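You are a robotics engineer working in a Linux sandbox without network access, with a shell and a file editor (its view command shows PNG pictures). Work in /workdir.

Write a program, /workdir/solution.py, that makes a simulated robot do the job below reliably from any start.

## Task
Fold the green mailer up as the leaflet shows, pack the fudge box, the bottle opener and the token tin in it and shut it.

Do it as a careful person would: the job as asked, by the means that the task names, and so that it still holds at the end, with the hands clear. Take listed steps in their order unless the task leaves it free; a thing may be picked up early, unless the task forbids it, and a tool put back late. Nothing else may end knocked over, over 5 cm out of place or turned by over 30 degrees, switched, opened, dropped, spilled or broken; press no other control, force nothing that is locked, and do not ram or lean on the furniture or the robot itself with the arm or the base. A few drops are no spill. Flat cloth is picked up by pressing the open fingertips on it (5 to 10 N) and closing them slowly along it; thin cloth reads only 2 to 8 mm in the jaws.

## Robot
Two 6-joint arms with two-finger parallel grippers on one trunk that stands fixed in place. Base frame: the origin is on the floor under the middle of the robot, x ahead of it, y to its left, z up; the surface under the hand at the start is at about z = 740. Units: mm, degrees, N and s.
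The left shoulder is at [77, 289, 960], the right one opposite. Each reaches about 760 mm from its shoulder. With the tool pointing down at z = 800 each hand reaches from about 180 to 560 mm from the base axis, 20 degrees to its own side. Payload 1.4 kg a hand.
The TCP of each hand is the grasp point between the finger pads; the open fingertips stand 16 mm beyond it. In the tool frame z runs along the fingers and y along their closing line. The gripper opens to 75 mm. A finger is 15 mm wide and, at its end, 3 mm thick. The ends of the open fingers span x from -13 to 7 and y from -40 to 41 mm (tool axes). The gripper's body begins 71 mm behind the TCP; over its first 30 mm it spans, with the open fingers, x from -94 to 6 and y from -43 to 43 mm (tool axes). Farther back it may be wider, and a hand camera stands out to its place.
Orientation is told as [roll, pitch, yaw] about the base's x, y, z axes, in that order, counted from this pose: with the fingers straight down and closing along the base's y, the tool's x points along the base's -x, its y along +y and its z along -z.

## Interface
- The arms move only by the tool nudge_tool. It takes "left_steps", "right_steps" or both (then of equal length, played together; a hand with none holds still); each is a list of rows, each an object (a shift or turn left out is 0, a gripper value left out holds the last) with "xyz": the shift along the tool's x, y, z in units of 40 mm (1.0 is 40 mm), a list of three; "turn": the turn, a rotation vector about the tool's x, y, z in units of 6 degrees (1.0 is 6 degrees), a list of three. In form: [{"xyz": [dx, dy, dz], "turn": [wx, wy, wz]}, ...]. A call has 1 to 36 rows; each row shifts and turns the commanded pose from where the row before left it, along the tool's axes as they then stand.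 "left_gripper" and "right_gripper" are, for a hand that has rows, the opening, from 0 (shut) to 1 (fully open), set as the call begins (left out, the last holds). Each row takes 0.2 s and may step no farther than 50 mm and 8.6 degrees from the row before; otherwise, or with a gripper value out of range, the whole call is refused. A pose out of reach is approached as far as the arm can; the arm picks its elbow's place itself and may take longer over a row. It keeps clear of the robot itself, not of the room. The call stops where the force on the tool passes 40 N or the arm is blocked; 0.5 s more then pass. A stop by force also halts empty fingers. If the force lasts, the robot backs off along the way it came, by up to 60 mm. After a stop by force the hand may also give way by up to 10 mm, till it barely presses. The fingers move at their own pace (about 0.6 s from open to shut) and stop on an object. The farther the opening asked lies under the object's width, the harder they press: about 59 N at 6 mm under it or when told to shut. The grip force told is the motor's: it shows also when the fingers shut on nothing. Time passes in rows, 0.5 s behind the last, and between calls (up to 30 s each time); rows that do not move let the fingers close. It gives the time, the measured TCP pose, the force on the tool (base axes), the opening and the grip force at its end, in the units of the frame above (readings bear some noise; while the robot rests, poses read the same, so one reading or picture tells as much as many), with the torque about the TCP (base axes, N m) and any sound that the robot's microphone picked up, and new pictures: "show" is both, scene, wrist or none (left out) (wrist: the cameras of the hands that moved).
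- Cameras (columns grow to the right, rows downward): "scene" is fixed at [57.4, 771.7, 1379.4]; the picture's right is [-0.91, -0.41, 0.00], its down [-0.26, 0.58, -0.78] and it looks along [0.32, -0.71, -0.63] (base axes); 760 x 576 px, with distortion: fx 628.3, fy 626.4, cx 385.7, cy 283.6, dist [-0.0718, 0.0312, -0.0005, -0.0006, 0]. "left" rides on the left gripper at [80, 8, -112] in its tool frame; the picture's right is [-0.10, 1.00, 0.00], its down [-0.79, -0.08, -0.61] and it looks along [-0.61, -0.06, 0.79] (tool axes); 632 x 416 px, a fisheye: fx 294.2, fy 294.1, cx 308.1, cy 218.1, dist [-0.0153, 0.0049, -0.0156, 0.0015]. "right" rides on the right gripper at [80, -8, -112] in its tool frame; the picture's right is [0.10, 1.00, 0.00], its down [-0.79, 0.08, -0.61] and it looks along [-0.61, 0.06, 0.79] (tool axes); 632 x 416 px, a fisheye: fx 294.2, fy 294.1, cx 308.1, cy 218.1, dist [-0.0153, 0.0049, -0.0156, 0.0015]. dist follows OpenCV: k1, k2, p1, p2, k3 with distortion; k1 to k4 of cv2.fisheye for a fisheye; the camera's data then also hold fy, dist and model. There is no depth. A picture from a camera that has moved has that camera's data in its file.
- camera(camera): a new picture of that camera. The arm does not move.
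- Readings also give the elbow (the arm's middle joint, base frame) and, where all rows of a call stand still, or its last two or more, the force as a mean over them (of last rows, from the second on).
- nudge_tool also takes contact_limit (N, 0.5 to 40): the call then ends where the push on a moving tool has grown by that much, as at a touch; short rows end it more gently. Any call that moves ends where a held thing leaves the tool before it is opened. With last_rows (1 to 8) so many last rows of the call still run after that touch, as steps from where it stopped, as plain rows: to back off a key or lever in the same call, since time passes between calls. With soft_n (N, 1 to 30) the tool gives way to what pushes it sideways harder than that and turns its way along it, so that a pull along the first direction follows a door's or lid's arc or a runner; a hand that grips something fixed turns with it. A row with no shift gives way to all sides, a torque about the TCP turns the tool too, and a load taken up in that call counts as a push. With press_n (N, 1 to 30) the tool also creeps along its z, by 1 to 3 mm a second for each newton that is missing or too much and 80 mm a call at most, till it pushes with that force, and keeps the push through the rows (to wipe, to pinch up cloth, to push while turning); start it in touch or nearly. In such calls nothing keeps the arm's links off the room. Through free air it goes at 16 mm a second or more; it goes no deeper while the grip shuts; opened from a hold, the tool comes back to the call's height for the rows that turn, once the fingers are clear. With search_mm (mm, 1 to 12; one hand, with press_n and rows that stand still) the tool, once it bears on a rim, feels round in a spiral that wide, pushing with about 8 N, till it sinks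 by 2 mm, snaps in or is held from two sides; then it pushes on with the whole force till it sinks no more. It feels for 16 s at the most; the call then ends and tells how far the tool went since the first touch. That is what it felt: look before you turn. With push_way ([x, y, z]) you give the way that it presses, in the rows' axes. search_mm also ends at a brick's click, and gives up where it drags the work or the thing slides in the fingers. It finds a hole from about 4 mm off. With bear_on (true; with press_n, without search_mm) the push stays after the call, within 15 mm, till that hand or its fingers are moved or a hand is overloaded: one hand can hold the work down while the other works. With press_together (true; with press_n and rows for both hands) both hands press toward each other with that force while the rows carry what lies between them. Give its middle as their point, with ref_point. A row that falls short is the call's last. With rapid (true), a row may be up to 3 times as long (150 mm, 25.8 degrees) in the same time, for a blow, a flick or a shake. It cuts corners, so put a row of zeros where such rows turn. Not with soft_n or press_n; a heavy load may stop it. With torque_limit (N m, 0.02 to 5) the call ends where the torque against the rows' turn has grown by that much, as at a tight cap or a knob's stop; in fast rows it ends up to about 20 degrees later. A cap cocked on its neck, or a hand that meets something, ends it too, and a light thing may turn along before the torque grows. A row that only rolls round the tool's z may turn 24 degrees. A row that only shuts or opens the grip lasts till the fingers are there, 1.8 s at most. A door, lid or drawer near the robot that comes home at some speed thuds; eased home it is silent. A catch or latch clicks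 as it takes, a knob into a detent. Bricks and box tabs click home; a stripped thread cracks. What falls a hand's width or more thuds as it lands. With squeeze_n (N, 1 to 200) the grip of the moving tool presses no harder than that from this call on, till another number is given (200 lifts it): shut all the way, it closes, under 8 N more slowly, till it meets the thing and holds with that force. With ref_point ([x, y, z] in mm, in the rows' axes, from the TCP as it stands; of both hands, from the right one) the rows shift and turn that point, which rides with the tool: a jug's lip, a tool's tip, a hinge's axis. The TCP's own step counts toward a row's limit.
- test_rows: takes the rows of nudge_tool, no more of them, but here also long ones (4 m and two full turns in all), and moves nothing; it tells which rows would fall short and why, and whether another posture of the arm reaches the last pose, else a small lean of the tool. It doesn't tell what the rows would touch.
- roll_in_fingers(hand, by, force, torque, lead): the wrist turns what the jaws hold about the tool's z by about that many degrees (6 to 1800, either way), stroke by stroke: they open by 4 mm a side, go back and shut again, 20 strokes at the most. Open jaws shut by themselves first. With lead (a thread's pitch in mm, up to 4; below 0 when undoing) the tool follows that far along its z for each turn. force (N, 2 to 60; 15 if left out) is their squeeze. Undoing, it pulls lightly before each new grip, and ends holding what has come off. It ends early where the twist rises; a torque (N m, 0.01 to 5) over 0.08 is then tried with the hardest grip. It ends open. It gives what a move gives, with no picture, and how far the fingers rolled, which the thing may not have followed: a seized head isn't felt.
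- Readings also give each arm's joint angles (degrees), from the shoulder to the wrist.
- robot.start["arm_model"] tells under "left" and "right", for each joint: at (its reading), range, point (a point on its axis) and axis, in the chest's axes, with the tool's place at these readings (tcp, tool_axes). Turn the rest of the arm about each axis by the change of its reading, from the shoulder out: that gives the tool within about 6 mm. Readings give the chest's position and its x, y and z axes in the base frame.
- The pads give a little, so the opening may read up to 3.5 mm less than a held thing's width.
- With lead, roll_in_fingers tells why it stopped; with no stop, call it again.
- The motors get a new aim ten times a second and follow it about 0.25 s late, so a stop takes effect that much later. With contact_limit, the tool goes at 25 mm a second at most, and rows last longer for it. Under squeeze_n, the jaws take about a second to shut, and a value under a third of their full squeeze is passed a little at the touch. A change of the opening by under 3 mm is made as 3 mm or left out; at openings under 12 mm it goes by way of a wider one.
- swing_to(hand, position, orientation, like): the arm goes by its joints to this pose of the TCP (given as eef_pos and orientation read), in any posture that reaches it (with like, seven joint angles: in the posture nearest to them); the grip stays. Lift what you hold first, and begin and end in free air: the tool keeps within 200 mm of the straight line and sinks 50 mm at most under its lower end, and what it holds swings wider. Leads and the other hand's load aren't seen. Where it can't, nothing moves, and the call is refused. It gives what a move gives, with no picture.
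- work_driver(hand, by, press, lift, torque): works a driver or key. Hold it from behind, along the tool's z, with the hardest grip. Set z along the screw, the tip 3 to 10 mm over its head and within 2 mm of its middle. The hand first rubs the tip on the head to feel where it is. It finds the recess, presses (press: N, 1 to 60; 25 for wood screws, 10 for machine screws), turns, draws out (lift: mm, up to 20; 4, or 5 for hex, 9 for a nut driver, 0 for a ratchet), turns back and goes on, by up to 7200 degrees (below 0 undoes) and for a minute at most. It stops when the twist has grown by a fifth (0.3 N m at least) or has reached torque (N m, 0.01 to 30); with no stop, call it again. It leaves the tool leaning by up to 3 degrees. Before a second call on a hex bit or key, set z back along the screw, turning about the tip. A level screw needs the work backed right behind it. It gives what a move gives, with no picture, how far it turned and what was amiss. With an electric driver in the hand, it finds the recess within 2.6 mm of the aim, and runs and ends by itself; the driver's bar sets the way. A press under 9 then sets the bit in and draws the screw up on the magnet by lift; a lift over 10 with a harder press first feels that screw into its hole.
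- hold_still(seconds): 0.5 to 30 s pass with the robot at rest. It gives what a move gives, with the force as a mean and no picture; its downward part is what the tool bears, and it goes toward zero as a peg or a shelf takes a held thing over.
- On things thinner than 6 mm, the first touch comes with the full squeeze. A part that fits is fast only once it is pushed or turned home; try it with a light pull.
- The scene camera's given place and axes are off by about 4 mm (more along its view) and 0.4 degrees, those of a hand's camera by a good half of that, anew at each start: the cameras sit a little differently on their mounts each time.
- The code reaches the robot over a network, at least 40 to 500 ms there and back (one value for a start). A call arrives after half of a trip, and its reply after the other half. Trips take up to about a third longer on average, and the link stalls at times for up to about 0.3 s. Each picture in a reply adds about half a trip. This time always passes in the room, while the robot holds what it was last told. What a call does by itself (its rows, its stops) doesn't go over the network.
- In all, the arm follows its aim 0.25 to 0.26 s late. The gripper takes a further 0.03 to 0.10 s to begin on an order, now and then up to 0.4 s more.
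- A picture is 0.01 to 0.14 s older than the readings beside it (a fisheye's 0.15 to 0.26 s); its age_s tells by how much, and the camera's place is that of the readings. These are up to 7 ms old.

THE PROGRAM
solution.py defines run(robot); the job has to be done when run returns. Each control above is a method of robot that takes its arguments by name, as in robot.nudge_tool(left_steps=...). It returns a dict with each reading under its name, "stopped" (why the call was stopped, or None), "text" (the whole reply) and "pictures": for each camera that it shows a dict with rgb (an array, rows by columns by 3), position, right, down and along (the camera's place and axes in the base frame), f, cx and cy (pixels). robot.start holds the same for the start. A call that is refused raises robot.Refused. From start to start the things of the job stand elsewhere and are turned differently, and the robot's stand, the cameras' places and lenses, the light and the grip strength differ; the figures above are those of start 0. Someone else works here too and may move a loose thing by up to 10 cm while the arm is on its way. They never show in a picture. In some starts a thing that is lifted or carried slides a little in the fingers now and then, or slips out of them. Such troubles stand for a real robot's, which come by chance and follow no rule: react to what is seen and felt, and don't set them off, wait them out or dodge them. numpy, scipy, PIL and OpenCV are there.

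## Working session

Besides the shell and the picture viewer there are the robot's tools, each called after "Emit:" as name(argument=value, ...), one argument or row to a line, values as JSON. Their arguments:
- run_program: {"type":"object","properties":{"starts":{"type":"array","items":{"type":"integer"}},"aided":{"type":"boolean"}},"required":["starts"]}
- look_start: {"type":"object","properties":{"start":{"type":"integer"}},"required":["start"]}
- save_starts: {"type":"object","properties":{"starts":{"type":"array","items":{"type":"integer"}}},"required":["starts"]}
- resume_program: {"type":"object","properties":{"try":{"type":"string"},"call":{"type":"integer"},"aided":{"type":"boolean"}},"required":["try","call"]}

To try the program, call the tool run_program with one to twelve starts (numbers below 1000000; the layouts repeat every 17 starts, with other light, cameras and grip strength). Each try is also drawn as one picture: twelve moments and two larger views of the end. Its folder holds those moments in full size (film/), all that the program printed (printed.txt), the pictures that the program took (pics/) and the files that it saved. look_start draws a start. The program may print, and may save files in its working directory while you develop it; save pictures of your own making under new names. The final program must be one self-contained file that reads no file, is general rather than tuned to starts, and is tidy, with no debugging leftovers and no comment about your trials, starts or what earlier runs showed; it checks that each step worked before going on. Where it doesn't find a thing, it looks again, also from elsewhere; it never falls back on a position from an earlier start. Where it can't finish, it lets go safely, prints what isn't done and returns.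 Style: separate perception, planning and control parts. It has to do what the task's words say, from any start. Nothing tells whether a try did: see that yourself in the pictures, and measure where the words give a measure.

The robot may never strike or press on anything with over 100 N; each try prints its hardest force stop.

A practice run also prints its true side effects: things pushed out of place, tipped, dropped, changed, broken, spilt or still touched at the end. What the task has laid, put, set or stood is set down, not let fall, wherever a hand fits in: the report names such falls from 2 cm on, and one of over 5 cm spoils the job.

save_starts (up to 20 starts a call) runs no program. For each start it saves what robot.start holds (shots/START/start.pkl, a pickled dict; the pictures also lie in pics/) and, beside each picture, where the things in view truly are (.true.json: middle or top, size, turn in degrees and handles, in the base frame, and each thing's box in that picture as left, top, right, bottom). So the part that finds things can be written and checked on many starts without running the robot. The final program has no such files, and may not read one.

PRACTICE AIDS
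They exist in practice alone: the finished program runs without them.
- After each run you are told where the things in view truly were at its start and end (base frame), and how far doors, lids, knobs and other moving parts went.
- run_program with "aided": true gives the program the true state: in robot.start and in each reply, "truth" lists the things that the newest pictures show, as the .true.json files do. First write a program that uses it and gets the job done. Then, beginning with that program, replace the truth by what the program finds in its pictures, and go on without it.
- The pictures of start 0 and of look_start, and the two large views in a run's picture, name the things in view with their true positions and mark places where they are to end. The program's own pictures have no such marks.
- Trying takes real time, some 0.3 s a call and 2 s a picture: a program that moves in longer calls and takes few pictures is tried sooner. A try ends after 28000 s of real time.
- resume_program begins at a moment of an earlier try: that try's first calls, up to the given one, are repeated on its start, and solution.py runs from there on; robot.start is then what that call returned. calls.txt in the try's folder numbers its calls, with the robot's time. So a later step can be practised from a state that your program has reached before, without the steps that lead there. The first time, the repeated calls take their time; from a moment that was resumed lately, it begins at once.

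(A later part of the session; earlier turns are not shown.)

```bash
cd /workdir; cat src/g_job.py
```

```text
# ======================================================================
# Control: the steps of the job
# ======================================================================

TABLE_FRICTION = 0.55
PIN = 18


def wall_force(angle, lever=52, width=190):
    """The push that holds a crease at this angle."""
    return 2.26 * width * np.radians(0.45 * angle + 5.5) / lever


def on_tuck(lid, tuck, lever, height):
    return on_panel("tuck", {"back": 89, "lid": lid, "tuck": tuck}, [0, 236.7 + lever, height])


class Job(Scout):
    def arm_at(self, side):
        """The arm on the robot's left (-1) or right (1)."""
        return self.rig.left if side == LEFT else self.rig.right

    def lift(self, *arms, by=60):
        """Straight up; the fingers part first, so that nothing clings to them."""
        self.rig.move({arm: shift(0, 0, by) @ arm.goal for arm in arms}, grips={arm: max(arm.width, 14) for arm in arms}, wait=3)

    def come_down(self, poses, height=70, **options):
        """From above along the fingers, and slowly for the last bit."""
        self.rig.move({arm: [shift(*p[:3, 2] * z / p[2, 2]) @ p for z in (height, 15)] for arm, p in poses.items()},
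                      speed=180, rest=2, **options)
        self.rig.move({arm: shift(0, 0, 2) @ p for arm, p in poses.items()}, speed=40)

    def turn_sideways(self, press=9):
        """Press a fingertip of each hand on the blank and slide it on toward its sideways pose."""
        rig, boxes = self.rig, turning_way(self.box, self.table)
        stages = int(np.abs(gap(boxes[1:], boxes[:-1])[:, 5].sum()) / 62) + 1
        boxes = boxes[np.linspace(0, (len(boxes) - 1) / stages, 7).round().astype(int)]
        ways = {}
        for arm, spot in zip(rig.arms, drag_spots(boxes, self.table)):
            track = np.array([apply(box, spot) for box in boxes])
            ways[arm] = hand(track, -30 * arm.outward, arm.easy_lean(track) + [0, 12 if arm is rig.left else -20])
            log("spot", spot)
        rig.travel({arm: shift(0, 0, 110) @ way[0] for arm, way in ways.items()}, grips=dict.fromkeys(ways, 0), rest=0)
        self.come_down({arm: way[0] for arm, way in ways.items()})
        rig.press(dict.fromkeys(ways, -press * UP))
        trim = {arm: np.zeros(3) for arm in ways}
        pushes = {arm: press * (TABLE_FRICTION * unit(np.diff(way[:, :3, 3], axis=0)) - UP) for arm, way in ways.items()}
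        for part in ([0, 1], [2, 3], [4, 5], [5], [5]):
            rig.move({arm: way[1:][part] for arm, way in ways.items()}, speed=70, push={arm: pushes[arm][part] + trim[arm] for arm in ways})
            for arm in ways:
                trim[arm] = np.clip(trim[arm] + 0.15 * gap(arm.goal, arm.pose)[:3] * [1, 1, 0], -5, 5)
                note(f"slid {np.round(trim[arm], 1)}", arm, Bench(np.eye(4)))
        rig.move({arm: shift(0, 0, 6) @ arm.pose for arm in ways}, speed=40)
        self.lift(*ways)
        self.box = boxes[-1]

    def pinch_up(self, arm, bench, edge, out, span, yaw, lean, squeeze=8, tilts=(26, 38)):
        """Raise a flat flap a little: one pad takes its edge, the other stands on the card behind its crease."""
        rig = self.rig
        edge, out = np.array([*edge, 0.0]), np.array([*out, 0.0])
        axis, heel = np.cross(out, UP), edge - span * out + BOARD * UP

        def stance(width, tilt, back=0):
            return bench.place(turn_about(heel, tilt * axis) @ hand(heel + (width / 2 - back) * out, yaw, bench.slack * lean))

        above = stance(75, -2, (75 - span) * 0.4)
        rig.move({arm: [shift(0, 0, z) @ above for z in (60, 12)]}, grips={arm: 75}, rest=2, squeeze_n=squeeze)
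        rig.settle(arm)
        rig.move({arm: above}, speed=30, rest=0)
        rig.press({arm: -5 * UP}, 0.3)
        note("landed", arm, bench)
        rig.grip({arm: span})
        note("gathered", arm, bench)
        heel += ((bench.tip(arm) - heel) @ out - span / 2) * out
        rig.move({arm: stance(span, -2)}, push={arm: -6 * UP}, rest=0)
        rig.press({arm: bench.wrench(-18 * UP, -8 * out)}, 0.6)
        on_heel = bench.wrench(-18 * UP - 3 * out, -span / 2 * out)
        for top in tilts:
            rig.grip({arm: span - 6})
            note("shut", arm, bench)
            rig.move({arm: [stance(span, t) for t in np.linspace(0, top, 4)[1:]]}, push={arm: on_heel}, speed=150)
            note("tilted", arm, bench)
            if top < tilts[-1]:
                rig.move({arm: [stance(75, top), stance(75, top / 2), stance(75, 0)]}, grips={arm: 75}, speed=100,
                         push={arm: bench.wrench(-18 * UP, -25 * out)})
                note("again", arm, bench)
                rig.move({arm: stance(span, 0)}, push={arm: bench.wrench(-18 * UP, -25 * out)}, rest=0)
        rig.grip({arm: 75}, squeeze_n=200)
        rig.move({arm: shift(*bench.vector(25 * out + 60 * UP)) @ arm.goal}, speed=100)
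        note("pinched", arm, bench)

    def sweep(self, worker, poses, forces, holder, stand, speed=60, rest=1):
        """One hand pushes along poses while the other pins the base against that push."""
        forces = np.zeros((len(poses), 3)) + forces
        self.rig.move({worker: poses, holder: [stand] * len(poses)}, speed=speed, rest=rest,
                             push={worker: forces, holder: forces * [-1, -1, 0] - PIN * UP})

    def drive(self, worker, poses, forces, holder, stand, bench, stride=2, gain=0.15):
        """Sweep in short stretches, and push harder or softer by how far the hand lags after each."""
        extra = aside = 0
        for first in range(0, len(poses), stride):
            part = slice(first, first + stride)
            ways = unit(forces[part])
            self.sweep(worker, poses[part], forces[part] + extra * ways + aside * bench.vector([1, 0, 0]), holder, stand, 70)
            note(f"drive {extra:.1f} {aside:.1f}", worker, bench)
            lag = gap(worker.goal, worker.pose)[:3]
            extra = np.clip(extra + gain * lag @ ways[-1], -2, 9)
            aside = np.clip(aside + 0.1 * lag @ bench.vector([1, 0, 0]), -3, 3)

    def push_wall(self, name, angles, bench, worker, grip, holder, stand, along=0, rest=3):
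        """Push a long wall through these angles, near its top."""
        def tip(angle):
            return on_panel(name, {name: angle}, [along, np.sign(PANELS[name][1][1]) * 111, -3.2])

        forces = [wall_force(a) * unit(tip(a + 1) - tip(a - 1)) if a > before else np.zeros(3)
                  for a, before in zip(angles, [2 * angles[0] - angles[1], *angles])]
        self.sweep(worker, bench.hand([tip(a) for a in angles], *grip), bench.vector(forces), holder, stand, 70, rest)
        note("pushed", worker, bench)

    def flatten(self, name, bench, worker, grips, holder, stand, along=0):
        """Press a long wall that leans far in almost flat, so that it springs back to upright."""
        def tip(angle):
            return on_panel(name, {name: angle}, [along, np.sign(PANELS[name][1][1]) * 112, -2])

        angles = np.array([148, 154, 160, 160, 160, 160])
        forces = [(wall_force(a) + 0.3 * (a - 138)) * unit(tip(a + 1) - tip(a - 1)) for a in angles]
        self.drive(worker, bench.hand([tip(a) for a in angles], *grips), bench.vector(forces), holder, stand, bench, 1, 0.4)

    def dwell(self, seconds=5):
        """A crease that is held for some seconds springs back less."""
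        self.rig.take(self.rig.robot.hold_still(seconds=seconds))
        note("held")

    def sideways_bench(self):
        """With +x toward the robot; also the arms by the front wall and by the lid."""
        return Bench(self.box, -1, np.clip((self.box[0, 3] - 345) / 75, 0.1, 1)), self.rig.right, self.rig.left

    def loosen_front(self):
        bench, arm, _ = self.sideways_bench()
        self.pinch_up(arm, bench, (30, -121.8), (0, -1), 67, 180, (22, 0))

    def loosen_tuck(self):
        bench, _, arm = self.sideways_bench()
        self.pinch_up(arm, bench, (0, 294.4), (0, 1), 65, 180, (22, 0))

    def fold_back(self):
        bench, holder, worker = self.sideways_bench()
        grip, stand = (180, (8, 52)), bench.hand([12, -32, 2], 180, (12, -52))
        self.come_down({worker: bench.hand([0, 307, 3], *grip), holder: stand}, 70, grips={worker: 0, holder: 0})
        self.rig.press({holder: -PIN * UP})
        self.sweep(worker, bench.hand([[0, 307, 5], [0, 282, 5]], *grip), bench.vector([0, -1, 0]), holder, stand, 40, 2)
        note("under", worker, bench)
        tips = [on_panel("tuck", {"back": 42 * t, "lid": 18 * t, "tuck": 15 + 10 * t}, [0, 294.4, -3.2])
                - 14 * unit([0, 0.7, 1]) for t in np.linspace(0.15, 1, 7)]
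        self.sweep(worker, bench.hand(tips, *grip), 0, holder, stand, 80)
        note("raised", worker, bench)
        tips = [on_panel("lid", {"back": b, "lid": l}, [0, y, -3.2]) for b, l, y in ((52, 18, 215), (60, 14, 170), (68, 8, 130))]
        self.sweep(worker, bench.hand(tips, *grip), bench.vector([[0, -1, 0.5], [0, -2.5, 0.5], [0, -4, 1]]), holder, stand, 80)
        note("slid", worker, bench)
        self.push_wall("back", np.linspace(75, 140, 6), bench, worker, grip, holder, stand, rest=0)
        self.flatten("back", bench, worker, (180, (8, 40)), holder, stand)
        self.push_wall("back", [140, 120, 100, 85, 70], bench, worker, grip, holder, stand, rest=0)
        self.rig.move({worker: bench.hand([0, 130, 50], *grip), holder: shift(*bench.vector([0, -100, 70])) @ holder.goal},
                      grips={holder: 14}, wait=3)

    def fold_front(self):
        bench, worker, stop = self.sideways_bench()
        stand = bench.hand([30, 65, 0], 180, (10, 45))
        # wall angle, lean of the hand, the fingertips' y and z, force along y and z
        way = np.array([[19, 16, -136, 5, 0, 0], [19, 16, -120, 5, 4, 0], [27, 13, -118, 11, 6, 0],
                        [36, 10, -115, 17, 6, 0], [48, 6, -108, 25, 6, 0], [60, 3, -98, 32, 6, -0.5],
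                        [75, 0, -83, 39, 6, -1], [90, 0, -67, 44, 6, -1.5], [105, 0, -49, 48, 7, -2],
                        [118, 10, -35, 47, 7.5, -3], [130, 20, -27, 42, 7.5, -5], [141, 28, -20, 35, 7.5, -7]])
        poses = bench.hand(np.column_stack([30 + 0 * way[:, 0], way[:, 2:4]]), 180, np.column_stack([15 + 0 * way[:, 0], -way[:, 1]]))
        forces = bench.vector(np.column_stack([0 * way[:, 0], way[:, 4:]]))
        self.come_down({worker: poses[0], stop: stand}, 45, grips={worker: 0, stop: 0})
        self.rig.press({stop: -PIN * UP})
        self.drive(worker, poses[1:], forces[1:], stop, stand, bench)
        self.flatten("front", bench, worker, (180, (15, -28)), stop, stand, 30)
        self.push_wall("front", [140, 120, 100, 85, 70], bench, worker, (180, (15, -25)), stop, stand, 30, 0)
        self.rig.move({worker: bench.hand([30, -130, 110], 180, (15, -20)), stop: shift(*bench.vector([0, 90, 70])) @ stop.goal}, wait=2)

    def turn_square(self):
        bench, other, arm = self.sideways_bench()
        hold = bench.hand([45, -60, 42], 180, (6, 0))
        self.rig.move({arm: [bench.hand([40, 200, 275], 180, (15, 45)), bench.hand([55, -50, 270], 180, (20, 35)),
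                             bench.hand([50, -63, 170], 180, (12, 0)), shift(0, 0, 60) @ hold],
                       other: [bench.hand([0, -330, 150], 180, (10, -10))] * 4}, speed=220)
        self.rig.move({arm: [shift(0, 0, 40) @ hold, hold]}, grips={arm: 45}, speed=120, rest=2)
        self.rig.grip({arm: 0})
        note("gripped", arm, bench)
        in_hand = inv(arm.pose) @ self.box
        self.rig.move({arm: blend(self.box, square_pose(self.table), np.linspace(0, 1, 7)) @ inv(self.box) @ hold}, speed=120, rest=2)
        self.box = laid_flat(arm.pose @ in_hand)
        self.rig.grip({arm: 40})
        self.lift(arm)

    def pin_base(self, side):
        """The other arm pins the base at its far end, while the arm on this side works."""
        holder = self.arm_at(-side)
        stand = Bench(self.box, -side).hand([48, -22, 2], 90, (13, -16))
        self.rig.move({holder: shift(0, 0, 110) @ stand}, grips={holder: 0}, speed=200, rest=0)
        self.come_down({holder: stand}, 50)
        self.rig.press({holder: -PIN * UP})
        return holder, stand

    def fold_ears(self, side):
        bench, worker = Bench(self.box, side), self.arm_at(side)
        self.rig.move({worker: bench.hand([200, -10, 110], 35, (30, -10))}, grips={worker: 0})
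        holder, stand = self.pin_base(side)
        # ear angle, the hand's yaw and lean
        for wall, way, grips in (("back", 1, [[-58, 50, 33, 0], [0, 45, 33, -3], [45, 30, 27, -28], [90, 22, 20, -38], [135, 22, 20, -38]]),
                                 ("front", -1, [[-58, 20, 25, -15], [90, 20, 22, -5], [135, 20, 27, 0]])):
            ear, grips = (wall + " ear", 1), np.array(grips)

            def tip(angle, lever=40):
                return on_panel(ear, {wall: 88, ear: angle}, [95 + lever, way * 75, -6])

            def pose(angle, lever=40):
                yaw, *lean = [np.interp(angle, grips[:, 0], column) for column in grips.T[1:]]
                return bench.hand(tip(angle, lever), yaw, lean)

            start = pose(-58, 47)
            self.sweep(worker, [shift(*bench.vector(v)) @ start for v in ([75, -35 * way, 45], [45, 0, 15], [0, 0, 0])], 0, holder, stand, 140, 0)
            angles = np.linspace(-35, 135, 11)
            forces = [bench.vector(wall_force(a + 25, 40, 36) * unit((tip(a + 1) - tip(a - 1)) * [1, 1, 0])) for a in angles]
            self.sweep(worker, [pose(a) for a in angles[:6]], forces[:6], holder, stand, 80, 0)
            note(wall + " ear 50", worker, bench)
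            self.sweep(worker, [pose(a) for a in angles[6:]], forces[6:], holder, stand, 80, 2)
            note(wall + " ear over", worker, bench)
            self.dwell(3)
            back = [pose(a) for a in (110, 80, 45)]
            self.sweep(worker, back + [shift(*bench.vector([55, -25 * way, 45])) @ back[-1]], 0, holder, stand, 130, 0)
            note("let go", worker, bench)
        self.lift(holder, by=110)

    def raise_side(self, side):
        rig, worker, holder = self.rig, self.arm_at(side), self.arm_at(-side)
        outer, top, inner = (("outer", 1), ("top", 1), ("inner", 1))
        bench, far, lean = Bench(self.box, side), Bench(self.box, -side), (48, -8)
        hold = hand([35, -60, 44], 180, (8, 0))
        rig.move({holder: [far.place(shift(0, 0, z) @ hold) for z in (70, 40, 0)],
                  worker: bench.hand([[255, -15, z] for z in (110, 60, 25)], 90, lean)}, grips={holder: 45, worker: 0}, rest=2)
        rig.grip({holder: 0})
        in_hand = inv(holder.pose) @ self.box
        rig.move({holder: far.place(turn_about([98, 0, 0], [0, 8, 0]) @ hold)}, push={holder: 1.0 * UP}, speed=60)
        note("tipped", holder, far)
        rig.move({worker: bench.hand([[245, -15, 9], [216, -15, 9]], 90, lean)}, speed=60)
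        note("under", worker, bench)
        rig.move({holder: far.place(hold)}, speed=60)
        self.box = laid_flat(holder.pose @ in_hand)
< truncated lines 254-370 >
...(arm, item.grip_width + 20)

    def in_the_way(self):
        zone = work_zone(self.box, self.table)
        return [item for item in self.items if zone.distance(item.footprint()).min() < 0]

    def clear_space(self):
        """Move one of the items out of the way; the outer ones go first."""
        item = max(self.in_the_way(), key=lambda item: abs(item.pose[1, 3]))
        self.move_aside(item, work_zone(self.box, self.table))

    def put_in(self, arm, item, grip, slot):
        """Carry the item over the wall and set it down on the floor of the box."""
        rig, side = self.rig, item.side
        if not self.take_up(arm, item, grip):
            return
        tilt = turn_about(slot[:3, 3], [item.tilt, 0, 0])
        place = shift(0, 0, abs(np.sin(np.radians(item.tilt))) * item.grip_width / 2) @ tilt @ slot
        above = tilt @ shift(0, 0, 82) @ inv(tilt) @ place
        beside = shift(side * 230 - above[0, 3], -25 - above[1, 3], 0) @ above
        rig.move({arm: shift(0, 0, 42) @ arm.goal}, rest=0)
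        rig.travel({arm: self.box @ beside @ grip}, speed=150)
        item.pose = arm.pose @ inv(grip)
        score, pose = find_item(rig.look(arm), item, item.pose, 12)
        log("in hand", score, gap(inv(item.pose) @ pose, np.eye(4)))
        if score > SURE - 0.15:
            grip = inv(pose) @ arm.pose
        box = self.box
        if self.measure([self.arm_at(-side)], {}) and self.lies_at(box, 6, 3):
            self.box = box
        rig.move({arm: self.box @ above @ grip}, rest=2)
        note("above", arm, Bench(self.box))
        rig.settle(arm)
        rig.move({arm: self.box @ blend(place, above, 0.27) @ grip}, speed=70, rest=2)
        rig.settle(arm)
        note("in", arm, Bench(self.box))
        rig.move({arm: self.box @ shift(0, 0, -1) @ place @ grip}, speed=40, rest=2)
        note("down", arm, Bench(self.box))
        item.pose, rig.carrying = self.box @ slot, False
        rig.move({arm: self.box @ above @ grip}, grips={arm: arm.width + 7}, wait=3, speed=90, squeeze_n=200)
        rig.grip({arm: 75})
        score, pose = find_item(rig.look(arm), item, item.pose, 25)
        log("in box", score, apply(inv(self.box), pose[:3, 3]), yaw_of(inv(self.box) @ pose))
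        rig.move({arm: self.box @ shift(0, -15, 30) @ beside @ grip}, speed=200, rest=0)
        if score > SURE - 0.15:
            item.pose = pose
            note_item(item)
        else:
            self.search(item)

    def is_packed(self, item):
        return (np.abs(apply(inv(self.box), item.pose[:3, 3])[:2]) < [80, 48]).all()

    def pack(self, item):
        """Put the item in; one that is not handy for that is first brought nearer."""
        arm, obstacles = self.arm_at(item.side), panel_edges(self.box, self.angles)
        slots = flat_pose(item.slot[0] * self.items[-1].side, item.slot[1], item.turns, BOARD)
        plan = plan_carry(arm, item, item.grips([0]), self.box @ slots, obstacles, -item.side * self.box[:3, 0])
        if plan is None:
            self.move_aside(item, Zone(obstacles + 70 * unit(obstacles - self.box[:3, 3])))
        elif self.approach(arm, item, plan[0]):
            self.put_in(arm, item, plan[0], inv(self.box) @ plan[1])

    def steer(self, ways, forces, bench, grips, gain=0.12):
        """Follow poses one by one, {arm: poses}; the expected forces are trimmed by how far each hand lags."""
        trim = {arm: np.zeros(3) for arm in ways}
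        for i in range(max(len(way) for way in ways.values())):
            self.rig.move({arm: way[i] for arm, way in ways.items()}, push={arm: forces[arm][i] + trim[arm] for arm in ways},
                          speed=70, grips=grips)
            for arm in ways:
                trim[arm] = np.clip(trim[arm] + gain * gap(arm.goal, arm.pose)[:3], -3, 3)
                note(f"steer {np.round(trim[arm] @ bench.frame[:3, :3], 1)}", arm, bench)

    def crease_lid(self):
        """Press the lid down once, so that it will stay half shut when the wings are in."""
        rig, arm, bench = self.rig, self.arm_at(RIGHT), Bench(self.box)

        def pose(lid, along, lean):
            return bench.hand(on_panel("tuck" if along > 115 else "lid", {"back": 89, "lid": lid, "tuck": 15}, [25, 122 + along, -4]), 22, lean)

        stages = [(-10, 160, (50, -3)), (12, 152, (42, 0)), (35, 118, (32, 0)), (55, 100, (22, -5)), (72, 92, (15, -10)), (88, 90, (15, -10))]
        start = shift(*bench.vector([0, 14, 0])) @ pose(*stages[0])
        rig.travel({arm: shift(*bench.vector([110, -10, 25])) @ start}, grips={arm: 0})
        rig.move({arm: [shift(*bench.vector([30, 0, 25])) @ start, start]})
        for stage in stages:
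            rig.move({arm: pose(*stage)}, push={arm: -max(0, stage[0] / 25) * UP}, speed=80)
            note("creasing", arm, bench)
        self.dwell()
        rig.move({arm: bench.hand([25, -31, 150], 22, (20, -10))}, speed=60)
        rig.move({arm: bench.hand([140, -40, 190], 60, (25, -25))})

    def fold_wings(self):
        rig, wing = self.rig, ("wing", 1)
        benches = {self.arm_at(side): Bench(self.box, side) for side in (LEFT, RIGHT)}
        leans = {rig.left: 36, rig.right: 32}

        def hold(arm, lid, angle):
            on_wing = inv(panel_poses({"back": 90})[wing]) @ hand([122, 59, 136], 180, (leans[arm], 0))
            return benches[arm].place(panel_poses({"back": 89, "lid": lid, wing: angle})[wing] @ on_wing)

        def go(stages, down=0, **options):
            rig.move({arm: [hold(arm, *stage) for stage in stages] for arm in benches}, push={arm: -down * UP for arm in benches}, **options)
            for arm, b in benches.items(): note("wing", arm, b)

        rig.travel({arm: hold(arm, 48, 0) @ shift(15, 0, -70) for arm in benches}, grips={arm: 70 for arm in benches})
        go([(48, 0)], speed=80, rest=2)
        rig.grip({arm: 0 for arm in benches})
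        self.box = flat_pose(430, 0, -90)
        benches = {self.arm_at(side): Bench(self.box, side) for side in (LEFT, RIGHT)}
        go([(40, 0)], 1, speed=60)
        go([(13, 0)], 3, speed=100)
        go([(13, a) for a in np.linspace(0, 50, 4)], 3, speed=120)
        go([(13, a) for a in np.linspace(50, 95, 4)], 3, speed=120, rest=2)
        go([(25, 95)], 2, speed=100)
        go([(39, 93)], 1, speed=100, rest=2)
        rig.move({arm: arm.goal @ shift(0, 0, -30) for arm in benches}, grips={arm: 16 for arm in benches}, wait=3, speed=60)
        for arm, b in benches.items(): note("let go", arm, b)
        rig.move({arm: [shift(*b.vector([40, 0, 0])) @ arm.goal, b.hand([185, -50, 150], 90, (20, -45))] for arm, b in benches.items()})

    def push_tuck(self, hold, width, stages):
        """Push through stages of (two numbers for the pose, force back, force down); the other hand backs the box."""
        worker, stop, bench = self.arm_at(LEFT), self.arm_at(RIGHT), Bench(self.box)
        forces = np.array([[0, back, -down] for *_, back, down in stages])
        self.steer({worker: [hold(*stage[:2]) for stage in stages], stop: [stop.goal] * len(stages)},
                   {worker: bench.vector(forces), stop: bench.vector(forces * [0, -1, 0])}, bench, {worker: width})

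    def measure_lid(self, arm, lid, tuck):
        if not self.measure([arm], {"lid": lid, "tuck": tuck}):
            self.angles.update(lid=lid, tuck=tuck)

    def tuck_in(self):
        """First a finger's side bends the tuck by its edge, then the open fingers lead it behind the front wall."""
        rig, worker, stop, bench = self.rig, self.arm_at(LEFT), self.arm_at(RIGHT), Bench(self.box)

        def by_tip(lid, tuck):
            return bench.hand(on_tuck(lid, tuck, 42, -3), 0, (-27, -15))

        def by_edge(lid, tuck):
            lean = np.interp(lid + tuck, [70, 110, 150], [18, 5, -9])
            return bench.hand(on_tuck(lid, tuck, 58, 1.3), 0, (-27, lean)) @ shift(0, -8.5, 19)

        def astride(lid, tuck):
            lean = np.interp(lid + tuck, [140, 170], [40, 30])
            return bench.hand(on_tuck(lid, tuck, 42, -1), 0, (-18, -lean)) @ shift(0, 24, 0)

        def on_lid(lid, lean):
            return bench.hand(on_panel("lid", {"back": 89, "lid": lid}, [0, 197, -1]), 0, (-18, -lean)) @ shift(0, -29, 0)

        stand, aside = bench.hand([-10, 65, 42], 192, (48, 14)), bench.hand([165, 75, 70], 170, (45, -5))
        rig.travel({stop: aside, worker: shift(*bench.vector([-70, -10, 30])) @ by_tip(30, 4)}, grips={stop: 0, worker: 0}, rest=0)
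        rig.move({stop: [shift(*bench.vector([x, 12, 0])) @ stand for x in (90, 0)],
                  worker: [shift(0, 0, z) @ by_tip(30, 4) for z in (25, 10)]}, rest=0)
        rig.move({stop: stand, worker: by_tip(32, 4)}, speed=40)
        rig.move({worker: [by_tip(lid, 10) for lid in (40, 49)]}, push={worker: -1.0 * UP}, speed=60, rest=2)
        note("lid down", worker, bench)
        rig.move({worker: [shift(*bench.vector([0, -45, 35])) @ worker.goal, shift(*bench.vector([0, -35, 15])) @ by_edge(49, 5)]}, rest=2)
        self.measure_lid(worker, 47, 10)
        bench, lid, tuck = Bench(self.box), self.angles["lid"], self.angles["tuck"]
        rig.move({worker: shift(*bench.vector([0, -12, 8])) @ by_edge(lid, tuck)}, rest=2)
        rig.settle(worker)
        rig.move({worker: by_edge(lid, tuck)}, speed=40)
        note("at edge", worker, bench)
        self.push_tuck(by_edge, 0, [(lid, tuck + 9, 6, 4), (48, 30, 7, 3.5), (48, 44, 7, 3), (48, 58, 7, 2.8), (48, 72, 7, 2.6),
                                 (48, 84, 7, 2.5), (47, 95, 6.5, 2.5)])
        self.dwell()
        rig.move({worker: [by_edge(48, a) for a in (85, 70, 55)] + [shift(*bench.vector([0, -25, 8])) @ by_edge(48, 50)],
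                  stop: [stand] * 4}, speed=80)
        note("released", worker, bench)
        rig.move({worker: shift(*bench.vector([0, -75, 5])) @ astride(45, 15)}, rest=0)
        rig.move({worker: astride(45, 15)}, grips={worker: 48}, rest=2)
        self.measure_lid(worker, 47, 54)
        bench, lid, tuck = Bench(self.box), self.angles["lid"], self.angles["tuck"]
        rig.move({worker: astride(lid, tuck - 16), stop: bench.hand([-10, 65, 42], 192, (48, 14))}, rest=2)
        rig.settle(worker)
        rig.move({worker: astride(lid, tuck)}, speed=40)
        note("at face", worker, bench)
        self.push_tuck(astride, 48, [(lid + 1, tuck + 12, 3.3, 2.6), (50, 82, 4, 2.6), (51, 94, 4.5, 2.6), (53, 105, 5, 2.6),
                                 (57, 110, 4.5, 3), (63, 110, 4, 3.4), (67, 109, 3.5, 3.8)])
        self.push_tuck(on_lid, 58, [(70, 22, 0, 4), (73, 12, 0, 4), (78, 4, 0, 5), (84, -2, 0, 6), (90, -5, 0, 8)])
        rig.move({worker: [shift(0, 0, z) @ worker.goal for z in (10, 50, 110)],
                  stop: [stop.goal, shift(*bench.vector([0, 12, 0])) @ stop.goal, aside]}, speed=100)

    def shut_lid(self):
        rig, worker, bench = self.rig, self.arm_at(LEFT), Bench(self.box)
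        grip = 0, (-12, -4)
        rig.move({worker: bench.hand([0, -32, 110], *grip)}, grips={worker: 0})
        for z, force in ((85, 2), (72, 5), (64, 9)):
            rig.move({worker: bench.hand([0, -32, z], *grip)}, push={worker: -force * UP}, speed=40)
            note("shutting", worker, bench)
        self.dwell()
        self.lift(worker, by=100)

    def lies_at(self, target, within, turned):
        off = gap(self.box, target)
        return np.linalg.norm(off[:2]) < within and abs(off[5]) < turned

    def stages(self):
        """The job in its order."""
        def both(name, angle):
            return {(name, LEFT): angle, (name, RIGHT): angle}

        def folded(least):
            return lambda: all(self.angles[name] > angle for name, angle in least.items())

        yield Stage("clear the space", self.clear_space, {}, lambda: not self.in_the_way(), 12)
        yield Stage("turn the blank", self.turn_sideways, {}, lambda: self.lies_at(sideways_pose(self.table), 15, 6), 8)
        yield Stage("loosen the front wall", self.loosen_front, {"front": 20}, folded({"front": 10}), 4)
        yield Stage("loosen the tuck", self.loosen_tuck, {"tuck": 21}, folded({"tuck": 10}), 4)
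        yield Stage("raise the back wall", self.fold_back, {"back": 91, "lid": -10, "tuck": 18, **both("back ear", -38)}, folded({"back": 82}), 3)
        yield Stage("raise the front wall", self.fold_front, {"front": 92, **both("front ear", -36)}, folded({"front": 82}), 3)
        yield Stage("turn the mailer", self.turn_square, {"front": 88}, lambda: self.lies_at(square_pose(self.table), 25, 8), 3)
        for side, hand_name in ((RIGHT, "right"), (LEFT, "left")):
            ears = [("back ear", side), ("front ear", side)]
            yield Stage(f"fold the {hand_name} ears", partial(self.fold_ears, side), {**dict.fromkeys(ears, 80), "back": 85, "front": 85},
                        folded(dict.fromkeys(ears, 55)), 3)
        for side, hand_name in ((RIGHT, "right"), (LEFT, "left")):
            rolled = {("outer", side): 90, ("top", side): 94, ("inner", side): 85, ("back ear", side): 89, ("front ear", side): 89,
                      "back": 88, "front": 88}
            yield Stage(f"roll the {hand_name} side", partial(self.raise_side, side), rolled, folded({("outer", side): 80, ("top", side): 60}), 3)
        for item in self.items:
            yield Stage(f"pack the {item.name}", partial(self.pack, item), {}, partial(self.is_packed, item), 8)
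        yield Stage("crease the lid", self.crease_lid, {"lid": 53, "tuck": 20, **both("wing", -11)}, folded({"lid": 38}), 3)
        yield Stage("fold the wings", self.fold_wings, {"lid": 36, "tuck": 4, **both("wing", 86)}, folded(both("wing", 72)), 3)
        yield Stage("tuck the lid in", self.tuck_in, {"lid": 91, "tuck": 88}, folded({"lid": 75, "tuck": 75}), 3)
        yield Stage("shut the lid", self.shut_lid, {"lid": 91}, folded({"lid": 86}), 3)

    def back_off(self):
        """Let go, and draw both hands out along their fingers and then up."""
        rig = self.rig
        rig.carrying = False
        for arm in rig.arms:
            if arm.goal[2, 3] < 900:
                try:
                    rig.move({arm: [arm.pose @ shift(0, 0, -z) for z in (5, 70)]}, grips={arm: min(75, arm.width + 16)},
                             wait=3, speed=80, squeeze_n=200)
                    rig.move({arm: shift(0, 30 * arm.outward, max(0, 900 - arm.goal[2, 3])) @ arm.goal})
                except Trouble as trouble:
                    log("while backing off:", trouble)

    def achieve(self, stage):
        """Work at a stage, and measure the mailer after each try, until it is done."""
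        for _ in range(stage.tries):
            if stage.done():
                return
            try:
                stage.action()
            except Trouble as trouble:
                log("TROUBLE", trouble)
                self.back_off()
            self.locate(stage.changes)
        if not stage.done():
            raise Trouble("it did not work")


Stage = namedtuple("Stage", "name action changes done tries")
```

```bash
cd /workdir; sed -n 252,372p src/g_job.py
```

```text
        rig.move({holder: far.place(hold)}, speed=60)
        self.box = laid_flat(holder.pose @ in_hand)
        bench = Bench(self.box, side)
        rig.grip({holder: 30})
        log(self.box[:2, 3], yaw_of(self.box))
        note("down", holder, far)
        self.lift(holder, by=40)
        holder, stand = self.pin_base(side)
        tips = [on_panel(inner, {outer: 45 * t, top: 17 * t, inner: 15 * t}, [228.7, -15, -3.2])
                - 13 * unit([0.6, 0, 1]) for t in np.linspace(0.25, 1, 5)]
        self.sweep(worker, bench.hand(tips + [[125, -15, 75]], 90, lean), bench.vector([-1, 0, 0.5]), holder, stand, 70)
        note("raised", worker, bench)
        self.roll_side(bench, worker, holder, stand)

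    def roll_side(self, bench, worker, holder, stand):
        rig = self.rig

        def straddle(width, tilt, height, out=0):
            toe = np.array([100.5 + out, -20, height])
            return bench.place(turn_about(toe, [0, tilt, 0]) @ hand(toe - [width / 2, 0, 0], 90, (0, -16)))

        rig.grip({worker: 47})
        self.sweep(worker, [straddle(47, 48, 53, 8)], bench.vector([-2, 0, 0]), holder, stand, 80)
        note("upright", worker, bench)
        self.sweep(worker, [straddle(47, 32, 53, 2), straddle(47, 18, 54)], bench.vector([-1, 0, -1.5]), holder, stand, 80, 2)
        note("rolled", worker, bench)
        push = np.array([-1, 0, -2.0])
        for tilt, height in ((12, 52), (5, 44), (0, 33)):
            push[0] += 0.25 * (gap(worker.goal, worker.pose)[:3] @ bench.vector([1, 0, 0]))
            self.sweep(worker, [straddle(47, tilt, height)], bench.vector(push), holder, stand, 60, 2)
            note(f"down {push[0]:.1f}", worker, bench)
            push += [-0.7, 0, -0.7]
        rig.move({worker: straddle(28, -3, 16)}, push={worker: bench.vector([-2, 0, -4])}, speed=40, grips={worker: 28}, rest=1)
        note("near", worker, bench)
        rig.move({worker: straddle(11, 0, 20)}, push={worker: bench.vector([-1, 0, 0])}, speed=30, grips={worker: 0}, rest=3)
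        note("shut", worker, bench)
        rig.move({worker: straddle(11, -5, 18)}, push={worker: -8 * UP}, speed=30, grips={worker: 0}, squeeze_n=16)
        note("tilt", worker, bench)
        rig.move({worker: straddle(11, -3, 9)}, push={worker: -18 * UP}, speed=15)
        note("dragged", worker, bench)
        rig.move({worker: straddle(11, 0, 18)}, grips={worker: 45}, rest=3)
        note("open", worker, bench)
        rig.grip({worker: 0}, squeeze_n=9)
        note("felt", worker, bench)
        rig.grip({worker: 45}, squeeze_n=200)
        rig.move({worker: straddle(11, 5, 85)})
        note("up", worker, bench)
        self.come_down({worker: bench.hand([92, -15, 65], 50, (14, -16))}, 22, grips={worker: 0})
        rig.press({worker: -20 * UP})
        note("pressed", worker, bench)
        self.lift(worker, holder, by=100)

    def approach(self, arm, item, grip):
        """Hover over the item and look at it; False if it no longer lies where it was."""
        self.rig.travel({arm: shift(0, 0, 60) @ item.pose @ grip}, grips={arm: 75})
        view = self.rig.look(arm)
        score, pose = find_item(view, item, item.pose, 50)
        log("approach", item.name, score, gap(pose, item.pose))
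        if score < SURE - 0.1:
            if not self.spot(item, [view]):
                self.search(item)
            return False
        moved, item.pose = gap(pose, item.pose), pose
        note_item(item)
        return np.linalg.norm(moved[:2]) < 25 and abs(moved[5]) < 15

    def take_up(self, arm, item, grip):
        """Close the fingers on the item; False if they hold nothing."""
        rig, pick = self.rig, item.pose @ grip
        rig.move({arm: shift(0, 0, 24) @ pick}, grips={arm: min(75, item.grip_width + 28)}, rest=2)
        rig.settle(arm)
        rig.move({arm: pick}, speed=45, rest=2)
        note("at item", arm, Bench(item.pose))
        rig.grip({arm: 0}, squeeze_n=30)
        rig.grip({arm: 0})
        note("gripped", arm, Bench(item.pose))
        rig.carrying = abs(arm.width - item.grip_width) < 6
        if rig.carrying:
            return True
        self.set_free(arm, 75)
        return False

    def set_free(self, arm, width):
        self.rig.carrying = False
        self.rig.move({arm: [arm.goal @ shift(0, 0, -z) for z in (30, 75)]}, grips={arm: width}, wait=3, squeeze_n=200)

    def drag_item(self, arm, item, way):
        """Pull an item that lies too awkwardly for a grip, with the fingertips on its top."""
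        rig, before = self.rig, item.pose
        if not self.approach(arm, item, inv(before) @ way[0]):
            return
        way = shift(*(item.pose - before)[:3, 3]) @ way
        rig.move({arm: shift(0, 0, 14) @ way[0]}, grips={arm: 0}, rest=2)
        rig.settle(arm)
        rig.move({arm: way[0]}, speed=40)
        rig.press({arm: -6 * UP}, 0.3)
        note("on item", arm, Bench(item.pose))
        rig.move({arm: way[1:]}, push={arm: 6 * (TABLE_FRICTION * unit(way[-1, :3, 3] - way[0, :3, 3]) - UP)}, speed=80)
        item.pose = shift(*(arm.pose - way[0])[:2, 3], 0) @ item.pose
        self.lift(arm, by=70)

    def move_aside(self, item, zone):
        """Bring an item toward a free spot within easy reach, outside the zone."""
        rig, arm, obstacles = self.rig, self.arm_at(item.side), panel_edges(self.box, self.angles)
        others = np.vstack([i.footprint() for i in self.items if i is not item] + [obstacles[:, :2]])
        spot = free_spot(item, arm, self.table, zone, others)
        targets = flat_pose(*spot, yaw_of(item.pose) + np.array([0, 45, -45, 90, -90]))
        plan = plan_carry(arm, item, item.grips(np.arange(-32, 33, 8)), targets, obstacles)
        log("aside", item.name, spot, plan is not None)
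        if plan is None:
            return self.drag_item(arm, item, plan_drag(arm, item, spot, obstacles))
        grip, target = plan
        if self.approach(arm, item, grip) and self.take_up(arm, item, grip):
            rig.move({arm: shift(0, 0, 42) @ arm.goal})
            rig.travel({arm: shift(0, 0, 42) @ target @ grip}, speed=150)
            rig.move({arm: shift(0, 0, 12) @ target @ grip}, rest=0)
            rig.move({arm: shift(0, 0, -1) @ target @ grip}, speed=40, rest=2)
            item.pose = target
            self.set_free(arm, item.grip_width + 20)

    def in_the_way(self):
```

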